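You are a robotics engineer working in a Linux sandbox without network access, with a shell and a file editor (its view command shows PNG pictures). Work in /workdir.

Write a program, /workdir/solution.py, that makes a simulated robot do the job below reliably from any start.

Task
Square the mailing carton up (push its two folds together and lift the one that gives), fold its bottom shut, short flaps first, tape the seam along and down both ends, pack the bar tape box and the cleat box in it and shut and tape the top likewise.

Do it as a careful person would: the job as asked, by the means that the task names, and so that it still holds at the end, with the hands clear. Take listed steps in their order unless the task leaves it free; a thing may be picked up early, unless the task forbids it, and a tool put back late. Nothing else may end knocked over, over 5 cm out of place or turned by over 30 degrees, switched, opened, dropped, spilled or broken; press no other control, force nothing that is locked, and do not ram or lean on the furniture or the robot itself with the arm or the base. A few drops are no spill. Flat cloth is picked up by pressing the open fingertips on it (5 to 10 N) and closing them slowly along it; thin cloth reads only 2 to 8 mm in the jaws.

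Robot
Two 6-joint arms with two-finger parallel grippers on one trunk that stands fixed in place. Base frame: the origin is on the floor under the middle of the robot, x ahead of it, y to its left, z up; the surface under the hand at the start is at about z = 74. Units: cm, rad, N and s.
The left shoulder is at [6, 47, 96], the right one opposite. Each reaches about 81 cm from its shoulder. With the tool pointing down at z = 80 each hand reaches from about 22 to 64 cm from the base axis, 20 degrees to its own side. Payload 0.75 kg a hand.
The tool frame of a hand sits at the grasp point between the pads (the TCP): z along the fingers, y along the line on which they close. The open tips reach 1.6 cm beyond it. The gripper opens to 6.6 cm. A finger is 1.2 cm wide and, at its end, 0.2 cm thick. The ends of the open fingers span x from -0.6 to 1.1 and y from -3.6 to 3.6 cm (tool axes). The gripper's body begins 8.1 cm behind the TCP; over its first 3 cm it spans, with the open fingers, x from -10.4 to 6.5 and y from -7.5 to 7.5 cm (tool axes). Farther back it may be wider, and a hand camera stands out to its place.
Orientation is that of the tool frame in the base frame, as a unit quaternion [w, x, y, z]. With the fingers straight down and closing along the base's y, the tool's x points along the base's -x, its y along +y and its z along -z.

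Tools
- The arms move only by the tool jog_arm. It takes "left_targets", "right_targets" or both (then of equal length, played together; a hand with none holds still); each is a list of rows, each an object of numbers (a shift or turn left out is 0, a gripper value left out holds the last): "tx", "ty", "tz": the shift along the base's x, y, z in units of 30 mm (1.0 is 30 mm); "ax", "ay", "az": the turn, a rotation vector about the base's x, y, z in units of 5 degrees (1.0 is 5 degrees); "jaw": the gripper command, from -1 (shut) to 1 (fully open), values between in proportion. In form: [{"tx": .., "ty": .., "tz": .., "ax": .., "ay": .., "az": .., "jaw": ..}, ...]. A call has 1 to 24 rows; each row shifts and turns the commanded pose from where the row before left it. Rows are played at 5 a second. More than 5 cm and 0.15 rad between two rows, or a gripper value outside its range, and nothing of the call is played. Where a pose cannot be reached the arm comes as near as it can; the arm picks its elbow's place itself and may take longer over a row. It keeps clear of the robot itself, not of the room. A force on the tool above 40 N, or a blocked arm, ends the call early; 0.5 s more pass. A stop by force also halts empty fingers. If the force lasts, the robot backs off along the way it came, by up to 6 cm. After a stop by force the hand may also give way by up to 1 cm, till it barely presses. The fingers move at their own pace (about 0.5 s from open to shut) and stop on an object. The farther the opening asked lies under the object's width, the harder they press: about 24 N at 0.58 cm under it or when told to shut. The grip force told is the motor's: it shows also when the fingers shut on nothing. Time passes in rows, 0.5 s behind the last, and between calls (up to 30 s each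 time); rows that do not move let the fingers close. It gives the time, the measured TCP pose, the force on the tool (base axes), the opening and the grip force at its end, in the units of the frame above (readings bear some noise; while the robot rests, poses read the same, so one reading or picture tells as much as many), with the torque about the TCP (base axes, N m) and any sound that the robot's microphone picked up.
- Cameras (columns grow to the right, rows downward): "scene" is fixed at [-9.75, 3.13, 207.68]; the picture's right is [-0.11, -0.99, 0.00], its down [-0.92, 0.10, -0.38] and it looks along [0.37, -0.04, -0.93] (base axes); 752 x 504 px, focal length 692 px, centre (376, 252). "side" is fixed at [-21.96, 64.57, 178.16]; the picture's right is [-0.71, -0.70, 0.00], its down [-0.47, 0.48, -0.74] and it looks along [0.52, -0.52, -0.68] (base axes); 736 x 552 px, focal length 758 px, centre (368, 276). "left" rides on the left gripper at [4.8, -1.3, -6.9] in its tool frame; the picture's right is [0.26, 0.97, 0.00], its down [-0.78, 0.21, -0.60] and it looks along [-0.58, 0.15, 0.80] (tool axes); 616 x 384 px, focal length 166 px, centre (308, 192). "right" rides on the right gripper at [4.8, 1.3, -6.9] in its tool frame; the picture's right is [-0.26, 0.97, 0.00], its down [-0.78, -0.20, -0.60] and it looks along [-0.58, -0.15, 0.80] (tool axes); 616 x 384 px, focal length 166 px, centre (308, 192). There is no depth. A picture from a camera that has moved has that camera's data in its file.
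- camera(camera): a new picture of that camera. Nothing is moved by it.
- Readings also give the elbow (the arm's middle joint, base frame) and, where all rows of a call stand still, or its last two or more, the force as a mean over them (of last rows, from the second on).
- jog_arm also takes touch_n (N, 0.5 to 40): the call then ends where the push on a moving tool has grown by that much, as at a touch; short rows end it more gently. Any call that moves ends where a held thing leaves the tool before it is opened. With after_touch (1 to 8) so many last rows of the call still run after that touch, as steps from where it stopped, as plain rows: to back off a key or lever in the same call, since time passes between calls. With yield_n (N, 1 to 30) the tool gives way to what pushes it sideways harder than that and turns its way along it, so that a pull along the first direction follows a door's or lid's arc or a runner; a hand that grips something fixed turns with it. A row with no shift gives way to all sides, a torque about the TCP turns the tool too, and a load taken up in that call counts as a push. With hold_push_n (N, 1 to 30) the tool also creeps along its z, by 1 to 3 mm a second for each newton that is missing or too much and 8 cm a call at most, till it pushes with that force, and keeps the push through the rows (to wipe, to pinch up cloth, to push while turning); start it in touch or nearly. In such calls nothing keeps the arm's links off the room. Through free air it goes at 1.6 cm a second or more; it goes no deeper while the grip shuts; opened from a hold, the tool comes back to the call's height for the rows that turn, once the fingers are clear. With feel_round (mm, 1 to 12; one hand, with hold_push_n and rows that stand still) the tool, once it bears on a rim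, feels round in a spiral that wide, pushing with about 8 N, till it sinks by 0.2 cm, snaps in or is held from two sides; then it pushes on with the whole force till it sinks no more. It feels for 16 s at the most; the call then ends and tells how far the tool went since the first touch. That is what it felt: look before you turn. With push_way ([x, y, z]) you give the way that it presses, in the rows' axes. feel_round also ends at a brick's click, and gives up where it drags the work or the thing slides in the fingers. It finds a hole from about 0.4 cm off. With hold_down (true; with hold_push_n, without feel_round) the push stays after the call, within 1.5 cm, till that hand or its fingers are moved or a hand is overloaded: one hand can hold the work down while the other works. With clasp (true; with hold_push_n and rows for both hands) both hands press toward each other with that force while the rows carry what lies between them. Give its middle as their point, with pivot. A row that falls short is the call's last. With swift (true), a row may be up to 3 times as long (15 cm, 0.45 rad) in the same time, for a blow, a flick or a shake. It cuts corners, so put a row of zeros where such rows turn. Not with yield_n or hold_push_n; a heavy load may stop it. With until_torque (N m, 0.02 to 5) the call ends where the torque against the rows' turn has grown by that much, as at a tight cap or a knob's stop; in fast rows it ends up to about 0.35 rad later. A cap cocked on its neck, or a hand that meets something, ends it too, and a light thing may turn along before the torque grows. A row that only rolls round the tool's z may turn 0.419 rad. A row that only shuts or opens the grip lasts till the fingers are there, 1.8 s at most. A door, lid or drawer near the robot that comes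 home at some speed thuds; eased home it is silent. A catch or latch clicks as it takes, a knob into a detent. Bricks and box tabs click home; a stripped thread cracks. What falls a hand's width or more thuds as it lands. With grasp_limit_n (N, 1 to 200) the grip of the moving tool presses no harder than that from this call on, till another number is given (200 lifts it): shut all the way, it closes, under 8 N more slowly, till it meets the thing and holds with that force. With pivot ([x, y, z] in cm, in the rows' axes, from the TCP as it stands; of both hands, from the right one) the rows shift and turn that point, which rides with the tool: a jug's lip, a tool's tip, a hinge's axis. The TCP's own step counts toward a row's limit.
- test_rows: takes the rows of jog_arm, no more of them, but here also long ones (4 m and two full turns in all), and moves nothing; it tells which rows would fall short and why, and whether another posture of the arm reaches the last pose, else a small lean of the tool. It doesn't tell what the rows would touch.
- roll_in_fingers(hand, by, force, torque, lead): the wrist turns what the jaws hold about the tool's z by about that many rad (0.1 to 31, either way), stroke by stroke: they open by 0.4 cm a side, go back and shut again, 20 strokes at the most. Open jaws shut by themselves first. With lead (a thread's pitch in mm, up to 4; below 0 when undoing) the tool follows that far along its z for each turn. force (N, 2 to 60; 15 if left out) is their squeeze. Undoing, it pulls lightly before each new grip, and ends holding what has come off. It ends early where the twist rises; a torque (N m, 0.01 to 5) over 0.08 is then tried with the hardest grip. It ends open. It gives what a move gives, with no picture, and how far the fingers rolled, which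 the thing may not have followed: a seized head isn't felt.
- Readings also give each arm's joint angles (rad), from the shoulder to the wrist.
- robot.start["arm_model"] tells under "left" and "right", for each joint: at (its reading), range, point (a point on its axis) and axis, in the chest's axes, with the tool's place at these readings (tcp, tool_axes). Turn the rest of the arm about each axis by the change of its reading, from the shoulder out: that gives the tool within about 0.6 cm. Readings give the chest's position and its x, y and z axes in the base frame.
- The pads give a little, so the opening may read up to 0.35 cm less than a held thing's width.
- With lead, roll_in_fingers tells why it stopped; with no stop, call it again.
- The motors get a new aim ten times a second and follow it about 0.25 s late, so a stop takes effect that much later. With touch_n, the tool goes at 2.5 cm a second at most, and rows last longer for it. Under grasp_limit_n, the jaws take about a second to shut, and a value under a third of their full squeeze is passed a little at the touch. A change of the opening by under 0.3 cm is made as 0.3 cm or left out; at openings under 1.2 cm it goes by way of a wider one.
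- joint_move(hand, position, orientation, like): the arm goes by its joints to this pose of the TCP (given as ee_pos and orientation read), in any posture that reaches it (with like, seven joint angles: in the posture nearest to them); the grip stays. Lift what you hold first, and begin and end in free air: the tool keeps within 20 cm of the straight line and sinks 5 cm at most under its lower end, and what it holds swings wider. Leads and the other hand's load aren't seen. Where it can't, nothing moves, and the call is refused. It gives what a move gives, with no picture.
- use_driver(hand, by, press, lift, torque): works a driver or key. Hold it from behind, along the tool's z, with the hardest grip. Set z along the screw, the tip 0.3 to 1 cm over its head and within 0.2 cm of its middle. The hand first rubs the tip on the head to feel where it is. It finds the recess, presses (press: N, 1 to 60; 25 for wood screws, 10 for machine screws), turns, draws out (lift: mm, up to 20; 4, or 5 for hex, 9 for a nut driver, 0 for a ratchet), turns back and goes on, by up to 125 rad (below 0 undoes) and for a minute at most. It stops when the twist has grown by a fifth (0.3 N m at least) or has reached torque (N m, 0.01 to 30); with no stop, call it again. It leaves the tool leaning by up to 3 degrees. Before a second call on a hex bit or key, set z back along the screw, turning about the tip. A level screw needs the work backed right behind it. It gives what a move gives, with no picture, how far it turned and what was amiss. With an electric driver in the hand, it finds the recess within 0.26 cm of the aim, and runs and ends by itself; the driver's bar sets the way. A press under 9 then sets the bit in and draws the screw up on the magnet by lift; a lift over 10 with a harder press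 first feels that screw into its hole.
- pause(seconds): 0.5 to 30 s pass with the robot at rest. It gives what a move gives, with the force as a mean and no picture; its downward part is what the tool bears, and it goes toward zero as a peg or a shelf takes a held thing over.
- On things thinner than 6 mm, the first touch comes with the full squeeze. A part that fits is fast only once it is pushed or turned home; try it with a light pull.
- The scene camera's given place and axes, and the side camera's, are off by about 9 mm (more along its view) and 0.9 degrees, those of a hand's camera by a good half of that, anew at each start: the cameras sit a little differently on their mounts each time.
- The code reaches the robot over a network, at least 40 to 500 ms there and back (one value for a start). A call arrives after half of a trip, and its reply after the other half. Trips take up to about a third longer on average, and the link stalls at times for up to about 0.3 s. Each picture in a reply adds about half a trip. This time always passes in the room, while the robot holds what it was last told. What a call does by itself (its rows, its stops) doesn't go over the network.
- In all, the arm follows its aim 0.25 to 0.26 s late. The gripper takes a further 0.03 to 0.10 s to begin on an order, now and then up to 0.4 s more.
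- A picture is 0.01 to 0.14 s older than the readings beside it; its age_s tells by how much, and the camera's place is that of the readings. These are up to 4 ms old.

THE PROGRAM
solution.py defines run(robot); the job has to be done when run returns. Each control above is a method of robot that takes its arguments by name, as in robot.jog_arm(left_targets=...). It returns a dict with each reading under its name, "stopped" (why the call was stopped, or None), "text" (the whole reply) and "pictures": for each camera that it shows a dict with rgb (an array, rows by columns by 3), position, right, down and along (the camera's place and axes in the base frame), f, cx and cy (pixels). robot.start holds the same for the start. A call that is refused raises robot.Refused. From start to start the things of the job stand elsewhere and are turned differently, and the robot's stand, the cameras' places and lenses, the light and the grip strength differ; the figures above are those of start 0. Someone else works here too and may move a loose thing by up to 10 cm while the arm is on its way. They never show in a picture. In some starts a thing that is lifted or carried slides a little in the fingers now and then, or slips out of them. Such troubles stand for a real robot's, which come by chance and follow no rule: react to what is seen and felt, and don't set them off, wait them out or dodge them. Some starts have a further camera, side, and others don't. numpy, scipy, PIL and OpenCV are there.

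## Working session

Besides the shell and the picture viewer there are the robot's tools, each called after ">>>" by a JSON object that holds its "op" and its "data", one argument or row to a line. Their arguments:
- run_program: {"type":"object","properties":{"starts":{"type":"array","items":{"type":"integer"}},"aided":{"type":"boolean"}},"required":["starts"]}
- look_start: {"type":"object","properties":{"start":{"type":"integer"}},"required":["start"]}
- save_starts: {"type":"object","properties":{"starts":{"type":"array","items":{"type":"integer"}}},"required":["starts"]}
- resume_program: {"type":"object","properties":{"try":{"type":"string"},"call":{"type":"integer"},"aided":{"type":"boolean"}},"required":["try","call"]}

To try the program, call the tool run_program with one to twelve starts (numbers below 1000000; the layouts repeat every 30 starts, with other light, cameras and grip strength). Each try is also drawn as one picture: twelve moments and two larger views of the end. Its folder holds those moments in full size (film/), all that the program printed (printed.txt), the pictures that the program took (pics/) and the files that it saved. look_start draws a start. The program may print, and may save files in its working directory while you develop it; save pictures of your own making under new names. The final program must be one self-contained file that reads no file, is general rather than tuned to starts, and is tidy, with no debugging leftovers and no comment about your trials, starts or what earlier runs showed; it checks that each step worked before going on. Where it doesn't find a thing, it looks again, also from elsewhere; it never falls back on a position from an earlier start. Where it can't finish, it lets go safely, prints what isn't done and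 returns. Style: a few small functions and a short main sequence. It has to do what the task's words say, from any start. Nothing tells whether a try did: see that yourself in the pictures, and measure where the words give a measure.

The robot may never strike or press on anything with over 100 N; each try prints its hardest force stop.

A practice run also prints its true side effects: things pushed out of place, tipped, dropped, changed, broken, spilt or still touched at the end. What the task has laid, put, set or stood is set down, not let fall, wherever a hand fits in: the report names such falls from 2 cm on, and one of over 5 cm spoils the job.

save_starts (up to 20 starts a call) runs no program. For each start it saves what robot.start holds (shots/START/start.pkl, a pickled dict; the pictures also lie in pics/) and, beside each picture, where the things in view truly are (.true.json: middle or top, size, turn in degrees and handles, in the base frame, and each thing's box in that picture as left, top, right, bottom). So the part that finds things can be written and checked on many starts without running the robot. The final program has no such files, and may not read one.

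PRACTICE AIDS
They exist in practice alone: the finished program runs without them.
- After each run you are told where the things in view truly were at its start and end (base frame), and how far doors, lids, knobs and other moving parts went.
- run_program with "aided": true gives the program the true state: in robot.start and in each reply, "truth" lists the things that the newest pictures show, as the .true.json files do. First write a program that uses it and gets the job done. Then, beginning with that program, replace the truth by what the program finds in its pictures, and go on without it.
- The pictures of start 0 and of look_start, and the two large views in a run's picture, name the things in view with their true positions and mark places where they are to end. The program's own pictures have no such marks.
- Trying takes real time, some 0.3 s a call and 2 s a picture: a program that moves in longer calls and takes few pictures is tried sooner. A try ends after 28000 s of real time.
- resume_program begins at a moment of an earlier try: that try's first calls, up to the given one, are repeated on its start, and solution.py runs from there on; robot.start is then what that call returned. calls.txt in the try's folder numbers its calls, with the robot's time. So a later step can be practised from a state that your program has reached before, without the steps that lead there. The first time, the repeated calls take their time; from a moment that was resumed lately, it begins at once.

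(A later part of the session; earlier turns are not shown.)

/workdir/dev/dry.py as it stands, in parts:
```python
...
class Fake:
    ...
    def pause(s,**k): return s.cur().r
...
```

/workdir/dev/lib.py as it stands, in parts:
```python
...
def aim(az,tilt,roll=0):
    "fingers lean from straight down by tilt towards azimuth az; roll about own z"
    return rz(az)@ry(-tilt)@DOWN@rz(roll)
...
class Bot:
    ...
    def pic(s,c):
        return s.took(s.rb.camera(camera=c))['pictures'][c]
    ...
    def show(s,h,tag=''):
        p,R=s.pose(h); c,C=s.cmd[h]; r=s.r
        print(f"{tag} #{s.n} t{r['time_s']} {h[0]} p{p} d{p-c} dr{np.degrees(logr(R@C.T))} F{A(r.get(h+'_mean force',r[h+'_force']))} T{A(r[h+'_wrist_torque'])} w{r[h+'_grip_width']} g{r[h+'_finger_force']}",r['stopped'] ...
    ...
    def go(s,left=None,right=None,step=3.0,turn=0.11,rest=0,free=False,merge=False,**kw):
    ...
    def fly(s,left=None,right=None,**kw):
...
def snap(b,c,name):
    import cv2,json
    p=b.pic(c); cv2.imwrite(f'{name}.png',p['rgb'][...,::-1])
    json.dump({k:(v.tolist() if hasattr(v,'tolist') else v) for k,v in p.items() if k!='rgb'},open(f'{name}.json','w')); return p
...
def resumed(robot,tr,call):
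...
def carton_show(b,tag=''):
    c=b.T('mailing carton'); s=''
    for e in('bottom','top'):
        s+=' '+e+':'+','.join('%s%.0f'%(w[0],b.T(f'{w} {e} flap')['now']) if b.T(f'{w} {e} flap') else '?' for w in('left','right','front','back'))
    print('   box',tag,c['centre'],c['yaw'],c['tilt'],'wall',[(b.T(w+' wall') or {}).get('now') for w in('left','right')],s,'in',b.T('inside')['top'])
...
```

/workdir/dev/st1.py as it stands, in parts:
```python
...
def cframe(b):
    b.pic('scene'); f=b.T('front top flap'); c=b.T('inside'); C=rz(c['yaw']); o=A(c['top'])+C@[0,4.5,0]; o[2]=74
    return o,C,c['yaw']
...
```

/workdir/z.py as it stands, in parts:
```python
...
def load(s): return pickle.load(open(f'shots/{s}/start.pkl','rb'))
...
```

View /workdir/m.png

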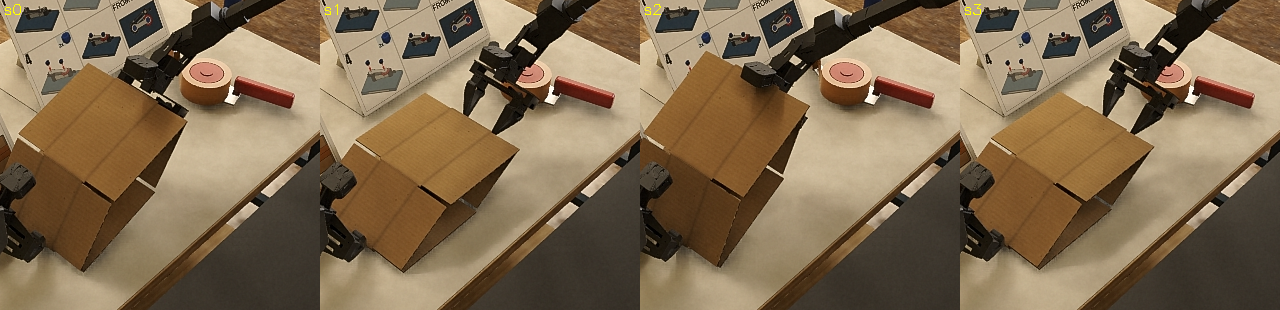

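```bash
cd /workdir; ls; ls dev; ls runs | tail -40
```

```text
dev
m.png
m2.png
mont.py
pics
runs
shots
solution.py
start0
summ.py
z.py
__pycache__
dry.py
fric.py
last
lib.py
mm.py
st1.py
top.py
vis.py
003_start0
004_start0
005_start0
006_start0
007_start0
008_start0
009_start0
010_start0
011_start0
012_start0
013_start0
014_start0
015_start0
016_start0
017_start0
018_start0
019_start0
020_start0
021_start0
022_start0
022_start1
022_start2
023_start0
024_start0
025_start0
026_start0
027_start0
028_start0
```

```bash
cd /workdir; cat dev/lib.py
```

```text
import numpy as np, pickle, os
from scipy.spatial.transform import Rotation as Rot
np.set_printoptions(precision=2,suppress=True,linewidth=200)
A=np.array
def unit(v): v=A(v,float); return v/np.linalg.norm(v)
def rv(v): return Rot.from_rotvec(v).as_matrix()
def rx(d): return rv([np.radians(d),0,0])
def ry(d): return rv([0,np.radians(d),0])
def rz(d): return rv([0,0,np.radians(d)])
def logr(R): return Rot.from_matrix(R).as_rotvec()
def quat2R(q): return Rot.from_quat([q[1],q[2],q[3],q[0]]).as_matrix()
def R2quat(R): q=Rot.from_matrix(R).as_quat(); return [float(q[3]),*map(float,q[:3])]
DOWN=np.diag([-1.,1,-1])
def frame(z,y):
    z=unit(z); y=unit(A(y,float)-z*np.dot(y,z)); return np.column_stack([np.cross(y,z),y,z])
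def aim(az,tilt,roll=0):
    "fingers lean from straight down by tilt towards azimuth az; roll about own z"
    return rz(az)@ry(-tilt)@DOWN@rz(roll)
JI=[0,1,3,4,5,6]
class Kin:
    def __init__(s,m,chest=(0,0,96)):
        s.at=A(m['at'])[JI]; s.rng=A(m['range'])[JI]; s.pt=A(m['point'])[JI]+chest; s.ax=A(m['axis'])[JI]
        s.ax/=np.linalg.norm(s.ax,axis=1)[:,None]
        s.tcp=A(m['tcp'])+chest; s.R0=Rot.from_matrix(A(m['tool_axes']).T).as_matrix()
    def fk(s,q,full=False):
        R=np.eye(3); t=np.zeros(3); P=[];X=[]
        Rs=Rot.from_rotvec(s.ax*(A(q)-s.at)[:,None]).as_matrix()
        for i in range(6):
            P.append(R@s.pt[i]+t); X.append(R@s.ax[i])
            t=t+R@(s.pt[i]-Rs[i]@s.pt[i]); R=R@Rs[i]
        p=R@s.tcp+t
        return (p,R@s.R0,A(P),A(X)) if full else (p,R@s.R0)
    def jac(s,q):
        p,R,P,X=s.fk(q,True); return np.vstack([np.cross(X,p-P).T,X.T])
    def ik(s,p,R,q0,n=60):
        q=A(q0,float)
        for _ in range(n):
            p1,R1,P,X=s.fk(q,True)
            e=np.r_[p-p1,20*logr(R@R1.T)]
            if np.linalg.norm(e)<0.02: break
            J=np.vstack([np.cross(X,p1-P).T,20*X.T])
            d=np.linalg.solve(J.T@J+1.0*np.eye(6),J.T@e)
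            q=np.clip(q+d*min(1,0.3/np.abs(d).max()),s.rng[:,0],s.rng[:,1])
        return q,np.linalg.norm(e)
_m=pickle.load(open('/workdir/shots/0/start.pkl','rb'))['arm_model']; KIN={h:Kin(_m[h]) for h in('left','right')}
def _best(s,p,R,q0):
    sol=[]
    for w in [q0[3:]]+[(a,b,c) for a,b in((0,1.2),(0,-0.6)) for c in(-2,0,2)]:
        q,e=s.ik(p,R,np.r_[q0[:3],w])
        if e<0.1:
            sol.append((np.abs(q-q0)@[0,0,0,1.5,1,.5]+3*(q[4]*q0[4]<0)+abs(q[3]),tuple(q)))
            if np.abs(q-q0).max()<0.7: return q
    return A(min(sol)[1]) if sol else None
Kin.best=_best
PLAY=A([4.5,9.5,6.5,3,1.5,1.5])*1e-3
class Bot:
    def __init__(s,robot):
        s.rb=robot; s.r=robot.start; s.log=[]
        s.cmd={h:s.pose(h) for h in('left','right')}
        s.sent=dict(s.cmd); s.slip={h:np.zeros(6) for h in s.cmd}; s.off=dict(s.slip)
        s.truth={}; s.note(s.r); s.n=0
    def note(s,r):
        for t in r.get('truth') or []: s.truth[t['name']]=t
    def pose(s,h): return A(s.r[h+'_ee_pos'],float),quat2R(s.r[h+'_orientation'])
    def q(s,h): return A(s.r[h+'_joint angles'])[JI]
    def took(s,r):
        s.note(r); s.n+=1
        if 'time_s' in r: s.r=r
        s.log.append({k:v for k,v in r.items() if k not in('pictures',)}|{'cmd':dict(s.cmd),'sent':dict(s.sent),'slip':dict(s.slip),'off':dict(s.off)})
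        return r
    def pic(s,c):
        return s.took(s.rb.camera(camera=c))['pictures'][c]
    def pause(s,t=0.5): return s.took(s.rb.pause(seconds=t))
    def show(s,h,tag=''):
        p,R=s.pose(h); c,C=s.cmd[h]; r=s.r
        print(f"{tag} #{s.n} t{r['time_s']} {h[0]} p{p} d{p-c} dr{np.degrees(logr(R@C.T))} F{A(r.get(h+'_mean force',r[h+'_force']))} T{A(r[h+'_wrist_torque'])} w{r[h+'_grip_width']} g{r[h+'_finger_force']}",r['stopped'] or '', r.get('sound',''))
    def wanted(s,h,p,R,q,slip):
        t=KIN[h].jac(q)@(PLAY*slip)+s.off[h]; return p+t[:3],rv(t[3:])@R
    def anchor(s,h):
        "aim := measured pose, command unchanged"
        p,R=s.cmd[h]=s.pose(h); P,Q=s.sent[h]
        s.off[h]=np.r_[P-p,logr(Q@R.T)]-KIN[h].jac(s.q(h))@(PLAY*s.slip[h])
    def go(s,left=None,right=None,step=3.0,turn=0.11,rest=0,free=False,merge=False,**kw):
        "left/right: (p,R[,jaw]) or list of these; equal list lengths"
        W={h:(w if isinstance(w,list) else [w]) for h,w in(('left',left),('right',right)) if w is not None}
        n=max(map(len,W.values())); plan={h:[] for h in W}
        cur={h:s.cmd[h] for h in W}
        for i in range(n):
            seg={}
            for h,w in W.items():
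                t=w[min(i,len(w)-1)]; p0,R0=cur[h]
                p=p0 if t[0] is None else A(t[0],float); R=R0 if t[1] is None else t[1]
                seg[h]=(p-p0,logr(R@R0.T),t[2] if len(t)>2 else None)
            k=max(1,*[int(np.ceil(max(np.linalg.norm(d)/step,np.linalg.norm(w)/turn)-1e-6)) for d,w,_ in seg.values()])
            for h,(d,w,j) in seg.items():
                for _ in range(k):
                    cur[h]=(cur[h][0]+d/k,rv(w/k)@cur[h][1]); plan[h].append((*cur[h],j))
        rows={h:[] for h in W}; states={h:[] for h in W}
        for h in W:
            q,_=KIN[h].ik(*s.cmd[h],s.q(h)); slip=s.slip[h]; sent=s.sent[h]
            for p,R,j in plan[h]:
                q1,e=KIN[h].ik(p,R,q,30)
                if e>0.6: print('UNREACH',h,p,q1,e); raise Stop()
                slip=np.clip(slip+(q1-q)/0.002,-1,1); q=q1; P,Q=s.wanted(h,p,R,q,slip)
                row=dict(zip(('tx','ty','tz','ax','ay','az'),map(float,np.r_[(P-sent[0])/3,np.degrees(logr(Q@sent[1].T))/5]))); sent=(P,Q)
                if j is not None: row['jaw']=float(j)
                rows[h].append(row); states[h].append(((p,R),slip,sent))
            rows[h]+=[{'tx':0.0}]*rest; states[h]+=states[h][-1:]*rest
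        N=len(next(iter(rows.values())))
        for a in range(0,N,24):
            r=s.rb.jog_arm(**{h+'_targets':rows[h][a:a+24] for h in W},**kw)
            for h in W: s.cmd[h],s.slip[h],s.sent[h]=states[h][min(a+24,N)-1]
            s.r=r
            if r['stopped']:
                for h in s.cmd: s.cmd[h]=s.sent[h]=s.pose(h); s.slip[h]=np.zeros(6); s.off[h]=np.zeros(6)
            elif free and a+24>=N:
                for h in W: s.anchor(h)
            s.took(r)
            for k in r:
                if 'out of reach' in k: print('SHORT',k[:5],r[k][:110])
            if r['stopped']:
                print('STOP',r['stopped'][:200])
                if not {'touch_n','until_torque'}&set(kw): raise Stop()
                break
        return r
    def fly(s,left=None,right=None,**kw):
        "free move; the wrist takes the way round that its joints allow"
        W={}
        for h,w in(('left',left),('right',right)):
            if w is None: continue
            p0,R0=s.cmd[h]; q0=s.q(h); W[h]=[]
            for t in (w if isinstance(w,list) else [w]):
                p=p0 if t[0] is None else A(t[0],float); R=R0 if t[1] is None else t[1]
                q=KIN[h].best(p,R,q0)
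                if q is None: print('NO POSTURE',h,p); raise Stop()
                W[h]+=[(p0+(p-p0)*u,KIN[h].fk(q0+(q-q0)*u)[1] if np.abs(q-q0).max()>0.7 and u<1 else rv(logr(R@R0.T)*u)@R0,*t[2:]) for u in(.25,.5,.75,1)]
                p0,R0,q0=p,R,q
        return s.go(free=True,merge=True,**W,**kw)
    def jaw(s,h,v,**kw): return s.go(**{h:(None,None,v)},**kw)
    def by(s,h,d,**kw): return s.go(**{h:(s.cmd[h][0]+d,None)},**kw)
    def save(s): pickle.dump(s.log,open('log.pkl','wb'))
    def T(s,n):
        for k,t in s.truth.items():
            if k==n or k=='mailing carton '+n: return t
def wid(w): return w/3.3-1
def snap(b,c,name):
    import cv2,json
    p=b.pic(c); cv2.imwrite(f'{name}.png',p['rgb'][...,::-1])
    json.dump({k:(v.tolist() if hasattr(v,'tolist') else v) for k,v in p.items() if k!='rgb'},open(f'{name}.json','w')); return p
def gun_show(b,tag=''):
    g=b.T('red tape gun'); p,R=b.pose('right'); c=A(g['centre']); h=A(g['handles'][0])
    print('   gun',tag,c,g['yaw'],g['tilt'],g['foot_top_z'],'in tool: c',R.T@(c-p),'h',R.T@(h-p),'dir',R.T@(c-h))
def gun_show(b,tag=''):
    g=b.T('red tape gun'); p,R=b.pose('right'); c=A(g['centre']); h=A(g['handles'][0]); d=R.T@(c-h)
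    print('   gun',tag,c,g['yaw'],g['tilt'],g['foot_top_z'],'h_tool',R.T@(h-p),'beta %.0f side %.0f'%(np.degrees(np.arctan2(-d[0],d[2])),np.degrees(np.arcsin(d[1]/np.linalg.norm(d)))-10.5))
def resumed(robot,tr,call):
    "Bot that goes on from call number `call` of the try tr"
    import glob
    L=pickle.load(open(glob.glob(f'/workdir/runs/{tr}*/log.pkl')[0],'rb'))[:call]
    b=Bot.__new__(Bot); b.rb=robot; b.log=L; b.n=call; b.truth={}
    for r in L:
        b.note(r)
        if 'time_s' in r: b.r=r
    z={h:np.zeros(6) for h in KIN}; r=L[-1]
    b.cmd=dict(r['cmd']); b.sent=dict(r.get('sent',b.cmd)); b.slip=dict(r.get('slip',z)); b.off=dict(r.get('off',z)); return b
def carton_show(b,tag=''):
    c=b.T('mailing carton'); s=''
    for e in('bottom','top'):
        s+=' '+e+':'+','.join('%s%.0f'%(w[0],b.T(f'{w} {e} flap')['now']) if b.T(f'{w} {e} flap') else '?' for w in('left','right','front','back'))
    print('   box',tag,c['centre'],c['yaw'],c['tilt'],'wall',[(b.T(w+' wall') or {}).get('now') for w in('left','right')],s,'in',b.T('inside')['top'])
def quiet():
    import sys; sys.stdout=open('log.txt','w',buffering=1)
class Stop(Exception): pass
def wrap(a,p=360): return (a+p/2)%p-p/2
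def main(fn):
    def run(robot):
        quiet(); B=[]
        try: fn(robot,B)
        except Stop as e: print('STOPPED',e)
        finally: B[0].save()
    return run
def tipat(P,R,x=-0.6,y=0): return (A(P,float)-R@[x,y,1.6],R)
def ramp(az,tilt,flip=False):
    "fingers lean towards az, jaws in the tilt plane; returns R and y of the lower finger's pad"
    R=aim(az,tilt,-90 if flip else 90); return R,(-3.3 if R[2,1]>0 else 3.3)
def trows(b,h,poses):
    p0,R0=b.sent[h]; rows=[]
    for p,R in poses:
        p=A(p,float); rows.append(dict(zip(('tx','ty','tz','ax','ay','az'),map(float,np.r_[(p-p0)/3,np.degrees(logr(R@R0.T))/5])))); p0,R0=p,R
    return b.rb.test_rows(**{h+'_targets':rows})['text']
```

```bash
cd /workdir; cat dev/st1.py; cat solution.py; cat dev/dry.py; cat dev/vis.py
```

```text
from lib import *
def move_box(b,name,xy,yaw=0):
    t=b.T(name); c=A(t['centre']); a=wrap(t['yaw']+30,180)-30; p=A([c[0],c[1],75.9 if c[2]<76 else 76.8]); up=A([0,0,9])
    b.go(left=(p+up,rz(a)@DOWN,1)); b.go(left=(p,None),step=1.5); b.jaw('left',-1,rest=4,grasp_limit_n=10); b.show('left')
    b.go(left=[(p+up,None),(A([*xy,p[2]])+up,rz(yaw)@DOWN)]); b.go(left=([*xy,p[2]+0.2],None),step=1.5); b.jaw('left',1,rest=2); b.by('left',up); print(b.T(name))
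def drag(b,xy,yaw):
    c=b.T('mailing carton'); C=rz(c['yaw']); p=A([*c['centre'][:2],76.0])+C@[6,0,0]; q=A([*xy,76.0])+rz(yaw)@[6,0,0]
    b.go(right=(p+[0,0,8],rz(c['yaw']+90)@DOWN,1)); b.go(right=(p-[0,0,1],None),step=1.5); b.show('right')
    b.go(right=(q-[0,0,1],rz(yaw+90)@DOWN),step=1.2,turn=0.05); b.show('right'); b.by('right',[0,0,8]); carton_show(b)
def cframe(b):
    b.pic('scene'); f=b.T('front top flap'); c=b.T('inside'); C=rz(c['yaw']); o=A(c['top'])+C@[0,4.5,0]; o[2]=74
    return o,C,c['yaw']
def drag2(b,xy,yaw,dz=-0.3):
    o,C,y0=cframe(b); p=o+C@[6,0,2]; q=A([*xy,74.0])+rz(yaw)@[6,0,2]
    a=wrap(y0+90+(yaw-y0)/2,180)-(yaw-y0)/2
    b.go(right=(p+[0,0,6],rz(a)@DOWN,1)); b.go(right=(p+[0,0,dz],None),step=1.5); b.show('right')
    b.go(right=(q+[0,0,dz],rz(a+yaw-y0)@DOWN),step=1.2,turn=0.08); b.show('right'); b.by('right',[0,0,8]); print(cframe(b)[::2])
def settle_z(b,h,z,tol=0.07):
    for i in range(4):
        e=z-b.pose(h)[0][2]
        if abs(e)<tol: break
        b.by(h,[0,0,e+0.1*np.sign(e)],rest=2); b.show(h,'z')
import sys; sys.path.insert(0,'/workdir/dev')
from st1 import *
@main
def run(robot,B):
    b=resumed(robot,'026',54); B.append(b)
    o,C,yaw=cframe(b); W=lambda X,Y,z:o+C@[X,Y,z]
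    b.fly(left=[(b.cmd['left'][0]+[-2,0,1],None),([31,3,88],None)],right=(b.cmd['right'][0]+[0,-2,8],None))
    RL=aim(yaw,42); L=lambda X,z: tipat(W(X,0,z),RL,0.6)
    Rr=lambda X,z,t: tipat(W(X,0,z),aim(yaw+180,t),-0.6)
    b.fly(left=L(-11.5,4),right=Rr(25.5,5,0)); b.go(left=L(-11.5,-0.5),right=Rr(25.5,0.6,0),step=1); b.show('left'); b.show('right')
    b.go(right=Rr(21.7,0.6,0),step=0.6); b.show('right'); b.pic('scene'); carton_show(b); print('call',b.n)
    for X,z,t in((21,2.5,0),(20,4.5,0),(18.5,6.5,5),(15,8,20),(11.5,9,35),(9.5,9.5,45)):
        b.go(right=Rr(X,z,t),step=0.8); b.show('right'); b.pic('scene'); carton_show(b)
    snap(b,'side','s0'); print('call',b.n)
    b.go(right=Rr(19,7,45),step=1.5); b.pause(2); snap(b,'side','s1'); carton_show(b,'rel')
    for X in(6,3):
        b.go(right=[Rr(15,8,45),Rr(X,9.5,45)],step=1); b.show('right'); snap(b,'side','s2'); carton_show(b); print('call',b.n)
        b.go(right=Rr(19,7,45),step=1.5); b.pause(2); snap(b,'side','s3'); carton_show(b,'rel')
#!/usr/bin/env python3
"kinematic dry run of solution.py"
import sys,runpy,os; sys.path.insert(0,'/workdir/dev')
import lib; from lib import *
os.makedirs('/tmp/dry',exist_ok=True); os.chdir('/tmp/dry'); lib.quiet=lambda:None; lib.Bot.show=lambda *a,**k:None; lib.carton_show=lambda *a,**k:None; lib.snap=lambda *a:None; lib.gun_show=lambda *a:None
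class Fake:
    start=pickle.load(open('/workdir/shots/%s/start.pkl'%(sys.argv[1] if sys.argv[1:] else 0),'rb'))
    def cur(s):
        import gc; b=[o for o in gc.get_objects() if isinstance(o,Bot)][0]; return b
    def jog_arm(s,**kw):
        b=s.cur(); r=dict(b.r); r['stopped']=None; r.pop('truth',None)
        for k in [k for k in r if 'out of' in k]: r.pop(k)
        for h in KIN:
            if h+'_targets' not in kw: continue
            p,R=b.sent[h]; q=b.q(h)
            for w in kw[h+'_targets']:
                d=A([w.get(k,0) for k in('tx','ty','tz')])*3; a=np.radians(A([w.get(k,0) for k in('ax','ay','az')])*5)
                if np.linalg.norm(d)>5 or np.linalg.norm(a)>0.15: print('ROW TOO LONG',d,a)
                p=p+d; R=rv(a)@R; q,e=KIN[h].ik(p,R,q)
            r[h+'_ee_pos']=p; r[h+'_orientation']=R2quat(R); r[h+'_joint angles']=np.insert(q,2,0)
            if '-v' in sys.argv: print(h[0],p,q)
        return r
    def pause(s,**k): return s.cur().r
    def camera(s,camera): return {'pictures':{camera:None}}
runpy.run_path('/workdir/solution.py')['run'](Fake()); print('dry done')
import numpy as np, cv2, json
from lib import *
def loadpic(f):
    d=json.load(open(f[:-4]+'.json')); d={k:(A(v,float) if isinstance(v,list) else v) for k,v in d.items()}
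    d['rgb']=cv2.imread(f)[...,::-1].copy(); return d
def proj(c,P):
    d=A(P,float)-c['position']; z=d@c['along']
    return np.stack([c['cx']+c['f']*(d@c['right'])/z,c['cy']+c['f']*(d@c['down'])/z],-1)
def ray(c,uv):
    uv=A(uv,float); return c['along']+((uv[...,:1]-c['cx'])*c['right']+(uv[...,1:]-c['cy'])*c['down'])/c['f']
def hit(c,uv,z):
    d=ray(c,uv); return c['position']+d*((z-c['position'][2])/d[...,2:])
def ortho(c,o,R,xr,yr,s,grid=True):
    X,Y=np.meshgrid(np.arange(*xr,1/s),np.arange(yr[1],yr[0],-1/s))
    uv=proj(c,o+X[...,None]*R[:,0]+Y[...,None]*R[:,1]).astype('f4')-0.5
    im=cv2.remap(c['rgb'],uv[...,0],uv[...,1],cv2.INTER_CUBIC)
    if grid:
        for x in range(int(np.ceil(xr[0])),int(xr[1])+1):
            for y in range(int(np.ceil(yr[0])),int(yr[1])+1):
                big=x%5==0 and y%5==0; p=(int((x-xr[0])*s),int((yr[1]-y)*s))
                cv2.circle(im,p,2 if big else 1,(0,0,255),-1)
                if big: cv2.putText(im,f'{x},{y}',p,0,0.4,(0,0,255),1)
    return im
def out(ims,cols=1,f='/workdir/m.png'):
    H=max(i.shape[0] for i in ims); W=max(i.shape[1] for i in ims)
    ims=[cv2.copyMakeBorder(i,0,H-i.shape[0],0,W-i.shape[1],0) for i in ims]
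    while len(ims)%cols: ims.append(np.zeros_like(ims[0]))
    cv2.imwrite(f,np.vstack([np.hstack(ims[i:i+cols]) for i in range(0,len(ims),cols)])[...,::-1])
```

```bash
cd /workdir; cat runs/028_start0/log.txt | cut -c1-220; ls runs/028_start0 runs/028_start0/film; python3 -c "
import json
for t in json.load(open('shots/0/pics/000_scene.true.json'))['things'] if isinstance(json.load(open('shots/0/pics/000_scene.true.json')),dict) else json.load(open('shots/0/pics/000_scene.true.json')): print(t)
" | cut -c1-330
```

```text
 #59 t108.0 l p[45.26  7.07 76.06] d[ 0.25 -0.07  0.97] dr[-0.97 -0.46 -0.21] F[-13.7  10.6  16.2] T[ 0.15 -0.42  0.35] w6.44 g0.0  
 #59 t108.0 r p[ 44.5  -31.08  76.34] d[ 0.16 -0.01  0.14] dr[ 0.24 -0.41  0.03] F[-6.4 -2.5  3. ] T[ 0.04  0.05 -0.01] w6.61 g0.1  
 #60 t110.3 r p[ 44.78 -28.84  76.07] d[ 0.37 -1.56 -0.13] dr[-0.97  0.33 -0.13] F[ -9.7 -11.5   3.2] T[ 0.13 -0.1   0.35] w6.61 g0.0  
   box  [44.5, -4.4, 74.2] -91.0 0 wall [4.6, 4.6]  bottom:l1,r1,f-0,b-1 top:l0,r-0,f0,b0 in [40.0, -4.3, 81.4]
call 61
 #62 t112.3 r p[ 44.81 -28.68  77.59] d[ 0.39 -2.1  -0.51] dr[-1.21  0.58 -0.46] F[-2.5 -9.3 -4.9] T[ 0.09 -0.11  0.37] w6.61 g0.0  
   box  [44.5, -4.4, 74.2] -91.0 0 wall [11.2, 11.2]  bottom:l1,r1,f-0,b-1 top:l0,r-0,f0,b0 in [40.1, -4.3, 81.4]
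 #64 t114.4 r p[ 45.15 -27.82  79.63] d[ 0.71 -2.24 -0.47] dr[-1.38  0.26 -0.78] F[-0.7 -9.6 -4.5] T[ 0.05 -0.03  0.39] w6.61 g0.0  
   box  [45.0, -4.1, 74.2] -92.0 0 wall [19.7, 19.7]  bottom:l1,r1,f0,b-1 top:l0,r-0,f0,b0 in [40.5, -4.0, 81.3]
 #66 t116.5 r p[ 45.39 -26.79  81.63] d[ 0.93 -2.58 -0.41] dr[-2.16  0.16 -0.45] F[ -4.7 -12.1   1.5] T[-0.09 -0.1   0.54] w6.61 g0.0  
   box  [45.1, -4.0, 74.2] -92.0 0 wall [29.5, 29.5]  bottom:l1,r1,f0,b-1 top:l0,r-0,f0,b0 in [40.7, -3.9, 81.3]
 #68 t118.9 r p[ 46.48 -24.67  83.87] d[ 1.96 -3.58  0.57] dr[-1.86 -1.48 -1.24] F[  2.2 -15.3  12.2] T[-0.25  0.47  0.82] w6.61 g0.1  
   box  [46.1, -3.2, 74.2] -91.0 0 wall [41.3, 41.3]  bottom:l1,r1,f0,b-1 top:l0,r-0,f0,b0 in [41.6, -3.1, 81.3]
 #70 t121.4 r p[ 45.22 -18.46  83.8 ] d[ 0.65 -0.57 -0.17] dr[-0.29 -0.84 -0.11] F[ 0.  -0.9  4.7] T[0.02 0.04 0.12] w6.61 g0.2  
   box  [46.5, -3.0, 75.4] -91.0 7 wall [57.3, 57.3]  bottom:l1,r1,f0,b-1 top:l0,r-0,f-0,b0 in [42.1, -2.0, 82.5]
 #72 t123.5 r p[ 44.92 -16.18  84.03] d[ 0.31 -0.15 -0.18] dr[-0.36 -0.55  0.42] F[1.1 0.7 2.8] T[-0.05 -0.04 -0.01] w6.61 g0.1  
   box  [46.6, -2.5, 77.5] -90.0 20 wall [37.3, 37.3]  bottom:l1,r1,f0,b-1 top:l0,r-0,f-0,b0 in [42.2, -0.1, 84.3]
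call 74
   box rel [46.7, -3.0, 74.3] -90.0 1 wall [32.2, 32.2]  bottom:l1,r1,f0,b-1 top:l0,r-0,f-0,b0 in [42.2, -2.9, 81.5]
 #78 t134.2 r p[ 44.99 -12.87  83.96] d[ 0.32 -0.34 -0.25] dr[-0.36 -0.67  0.72] F[-7.9 -5.3  2.5] T[ 0.13 -0.03  0.09] w6.61 g0.0  
   box  [47.2, -1.9, 78.6] -90.0 26 wall [35.6, 35.6]  bottom:l1,r2,f0,b-1 top:l0,r-0,f-0,b0 in [42.7, 1.2, 85.0]
call 79
   box rel [47.1, -3.0, 74.3] -90.0 1 wall [31.8, 31.8]  bottom:l1,r1,f0,b-1 top:l0,r-0,f-0,b0 in [42.7, -2.9, 81.5]
 #83 t145.4 r p[ 46.47 -11.89  84.13] d[ 1.75 -2.36 -0.08] dr[-0.88 -1.38 -0.1 ] F[-13.  -20.4  10.1] T[ 0.28 -0.09  0.63] w6.61 g0.1  
   box  [48.1, -1.5, 79.0] -88.0 29 wall [34.7, 34.7]  bottom:l1,r4,f0,b-2 top:l0,r-0,f-0,b0 in [43.5, 1.8, 85.3]
call 84
   box rel [47.8, -2.9, 74.3] -89.0 0 wall [31.8, 31.8]  bottom:l1,r1,f0,b-1 top:l0,r-0,f-0,b0 in [43.3, -2.8, 81.4]
runs/028_start0:
calls.txt
film
film.png
log.pkl
log.txt
pics
printed.txt
s0.json
s0.png
s1.json
s1.png
s2.json
s2.png
s3.json
s3.png
solution.py

runs/028_start0/film:
00_91s.png
01_91s.png
02_101s.png
03_108s.png
04_111s.png
05_113s.png
06_117s.png
07_119s.png
08_122s.png
09_124s.png
10_145s.png
11_153s.png
{'name': 'mailing carton', 'centre': [41.3, -16.9, 74.2], 'size': [20.0, 10.1, 0.4], 'yaw': -82.0, 'tilt': 0, 'foot_top_z': [74.0, 74.3]}
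{'name': 'bar tape box', 'centre': [52.0, 17.0, 76.5], 'size': [11.0, 5.2, 5.0], 'yaw': -90.0, 'tilt': 0, 'foot_top_z': [74.0, 79.0], 'box': [244, 204, 289, 239]}
{'name': 'mailing carton inside', 'top': [36.9, -17.6, 81.3], 'size': [18.8, 12.8], 'yaw': -82.0}
{'name': 'cleat box', 'centre': [36.8, 11.1, 75.5], 'size': [9.5, 4.8, 3.0], 'yaw': -38.0, 'tilt': 0, 'foot_top_z': [74.0, 77.0], 'box': [284, 269, 330, 316]}
{'name': 'mailing carton back wall', 'centre': [43.4, -30.7, 75.1], 'moves': 'turns', 'axis': [-0.99, -0.15, 0.0], 'pivot': [44.9, -40.6, 74.9], 'now': 178.0, 'shut_open': [90.0, 0.0], 'box': [452, 206, 559, 273]}
{'name': 'mailing carton back top flap', 'centre': [52.0, -29.5, 75.1], 'handles': [[54.7, -29.1, 75.1]], 'moves': 'turns', 'axis': [-0.15, 0.99, 0.0], 'pivot': [48.4, -30.0, 75.1], 'now': 0.0, 'shut_open': [90.0, 0.0], 'box': [443, 178, 540, 228]}
{'name': 'mailing carton back bottom flap', 'centre': [34.9, -32.0, 75.1], 'handles': [[32.7, -35.6, 75.1]], 'moves': 'turns', 'axis': [0.15, -0.99, 0.0], 'pivot': [38.4, -31.5, 75.1], 'now': 0.0, 'shut_open': [90.0, 0.0], 'box': [468, 249, 570, 304]}
{'name': 'red tape gun', 'centre': [47.2, -49.8, 76.9], 'size': [30.7, 12.5, 5.8], 'yaw': 15.0, 'tilt': 0, 'foot_top_z': [74.0, 79.8], 'handles': [[38.6, -53.9, 76.9]], 'box': [552, 149, 642, 273]}
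{'name': 'mailing carton front top flap', 'centre': [49.9, -15.6, 74.2], 'handles': [[52.6, -15.2, 74.2]], 'moves': 'turns', 'axis': [0.15, -0.99, 0.0], 'pivot': [46.4, -16.2, 74.2], 'now': 0.0, 'shut_open': [90.0, 0.0], 'box': [380, 200, 453, 244]}
{'name': 'mailing carton left wall', 'centre': [40.9, -13.9, 74.8], 'moves': 'turns', 'axis': [-0.99, -0.15, 0.0], 'pivot': [41.9, -20.8, 74.9], 'now': 2.0, 'shut_open': [90.0, 0.0], 'box': [388, 230, 466, 288]}
{'name': 'mailing carton left top flap', 'centre': [49.1, -12.7, 74.8], 'handles': [[51.8, -12.3, 74.8]], 'moves': 'turns', 'axis': [-0.15, 0.99, -0.03], 'pivot': [45.5, -13.2, 74.8], 'now': 0.0, 'shut_open': [90.0, 0.0], 'box': [381, 201, 451, 246]}
{'name': 'mailing carton front bottom flap', 'centre': [32.8, -18.2, 74.2], 'handles': [[29.6, -15.4, 74.2]], 'moves': 'turns', 'axis': [-0.15, 0.99, 0.0], 'pivot': [36.3, -17.6, 74.2], 'now': 0.0, 'shut_open': [90.0, 0.0], 'box': [403, 273, 504, 322]}
{'name': 'mailing carton left bottom flap', 'centre': [32.8, -15.1, 74.8], 'handles': [[30.4, -17.8, 74.9]], 'moves': 'turns', 'axis': [0.15, -0.99, 0.03], 'pivot': [36.3, -14.6, 74.8], 'now': 0.0, 'shut_open': [90.0, 0.0], 'box': [402, 271, 476, 320]}
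{'name': 'derailleur leaflet', 'centre': [78.9, -38.0, 87.3], 'size': [42.0, 19.3, 26.5], 'yaw': -90.0, 'tilt': 0, 'foot_top_z': [74.0, 100.5], 'box': [411, 0, 628, 140]}
```

View /workdir/start0/pics/000_side.png

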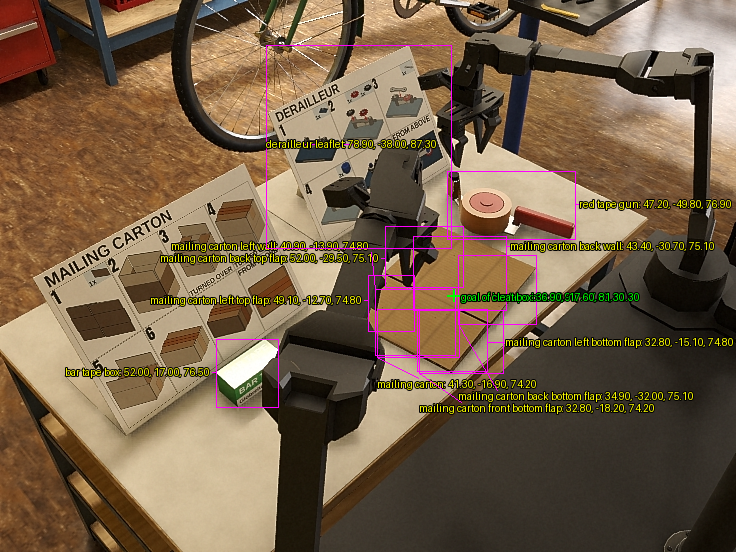

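```bash
cd /workdir; cat > solution.py <<'E'
import sys; sys.path.insert(0,'/workdir/dev')
from st1 import *
@main
def run(robot,B):
    b=resumed(robot,'028',61); B.append(b)
    o,C,yaw=cframe(b); W=lambda X,Y,z:o+C@[X,Y,z]
    b.go(right=(b.cmd['right'][0]+C@[3,0,3],None))
    def fold(th,push):
        t=np.radians(th); z=0.35+14*np.sin(t); s=min(2.5,z-0.7); R=aim(yaw,np.clip((th-20)*0.35,0,20))
        return W(10.35+14*np.cos(t)-push,0,z)-R@[0.7,0,1.6-s],R
    p,R=fold(5,-1.5); b.fly(right=(p+[0,0,4],R)); b.go(right=(p,R),step=1); b.show('right')
    for th,push in((5,2.2),(15,2),(30,1.2),(45,.3),(60,0),(75,0),(88,0)):
        b.go(right=fold(th,push),step=0.8); b.show('right'); b.pic('scene'); carton_show(b,th)
    snap(b,'side','s0'); print('call',b.n)
    b.go(right=fold(70,-3),step=1.5); b.pause(2); snap(b,'side','s1'); carton_show(b,'rel'); print('call',b.n)
E
python3 dev/dry.py
```

```text
call 80
call 82
dry done
```

>>> {"op": "resume_program", "data": {
  "try": "028_start0",
  "call": 61,
  "aided": true
}}

```text
start 0: the program ran to its end; ended at 145 s after 23 calls; force stops 0; side effects: mail carton left is still touched; mail carton right is still touched; picture: runs/029_start0/film.png
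truly, at the start (base frame, cm): mailing carton middle [41.3, -16.9, 74.2], turned -82.0 degrees; bar tape box middle [52.0, 17.0, 76.5], turned -90.0 degrees; mailing carton inside top [36.9, -17.6, 81.3], turned -82.0 degrees; cleat box middle [36.8, 11.1, 75.5], turned -38.0 degrees; mailing carton back wall middle [43.4, -30.7, 75.1], turned to 178.0 degrees (shut 90.0, open 0.0); mailing carton back top flap middle [52.0, -29.5, 75.1], turned to 0.0 degrees (shut 90.0, open 0.0); mailing carton back bottom flap middle [34.9, -32.0, 75.1], turned to 0.0 degrees (shut 90.0, open 0.0); red tape gun middle [47.2, -49.8, 76.9], turned 15.0 degrees; mailing carton front top flap middle [49.9, -15.6, 74.2], turned to 0.0 degrees (shut 90.0, open 0.0); mailing carton left wall middle [40.9, -13.9, 74.8], turned to 2.0 degrees (shut 90.0, open 0.0); mailing carton left top flap middle [49.1, -12.7, 74.8], turned to 0.0 degrees (shut 90.0, open 0.0); mailing carton front bottom flap middle [32.8, -18.2, 74.2], turned to 0.0 degrees (shut 90.0, open 0.0); mailing carton left bottom flap middle [32.8, -15.1, 74.8], turned to 0.0 degrees (shut 90.0, open 0.0); derailleur leaflet middle [78.9, -38.0, 87.3], turned -90.0 degrees
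truly, at the end (base frame, cm): mailing carton middle [44.8, -4.5, 74.2], turned -91.0 degrees; bar tape box middle [47.1, 36.2, 76.5], turned 1.0 degrees; cleat box middle [33.3, 36.2, 75.5], turned -1.0 degrees; mailing carton left wall middle [45.0, 1.9, 80.3], turned to 57.0 degrees (shut 90.0, open 0.0); mailing carton left top flap middle [53.2, 1.7, 80.3], turned to 0.0 degrees (shut 90.0, open 0.0); mailing carton left bottom flap middle [36.7, 2.0, 80.3], turned to 0.4 degrees (shut 90.0, open 0.0); mailing carton back wall middle [44.7, -12.1, 86.3], turned to 123.0 degrees (shut 90.0, open 0.0); mailing carton right bottom flap middle [36.3, -18.2, 80.2], turned to 1.0 degrees (shut 90.0, open 0.0); mailing carton back bottom flap middle [36.0, -11.9, 86.4], turned to -1.1 degrees (shut 90.0, open 0.0); mailing carton back top flap middle [53.3, -12.3, 86.3], turned to 0.0 degrees (shut 90.0, open 0.0); mailing carton front bottom flap middle [36.2, -4.3, 74.2], turned to 0.0 degrees (shut 90.0, open 0.0); carton leaflet middle [68.0, 18.4, 87.3], turned -89.0 degrees; red tape gun middle [47.2, -49.8, 76.9], turned 15.0 degrees; derailleur leaflet middle [78.9, -38.0, 87.3], turned -90.0 degrees
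truly, parts that move: mailing carton back wall turns from 90 (shut) to 0 (open) degrees: 178 at the start, 90.3 to 178 on the way, 123 at the end; mailing carton back top flap turns from 90 (shut) to 0 (open) degrees: 0 at the start, 0 to 0 on the way, 0 at the end; mailing carton back bottom flap turns from 90 (shut) to 0 (open) degrees: 0 at the start, -3.1 to 0 on the way, -1.1 at the end; mailing carton front top flap turns from 90 (shut) to 0 (open) degrees: 0 at the start, 0 to 0.2 on the way, 0.2 at the end; mailing carton left wall turns from 90 (shut) to 0 (open) degrees: 2 at the start, 2 to 89.7 on the way, 57 at the end; mailing carton left top flap turns from 90 (shut) to 0 (open) degrees: 0 at the start, 0 to 0 on the way, 0 at the end; mailing carton front bottom flap turns from 90 (shut) to 0 (open) degrees: 0 at the start, -1.4 to 0 on the way, 0 at the end; mailing carton left bottom flap turns from 90 (shut) to 0 (open) degrees: 0 at the start, 0 to 2.8 on the way, 0.4 at the end
```

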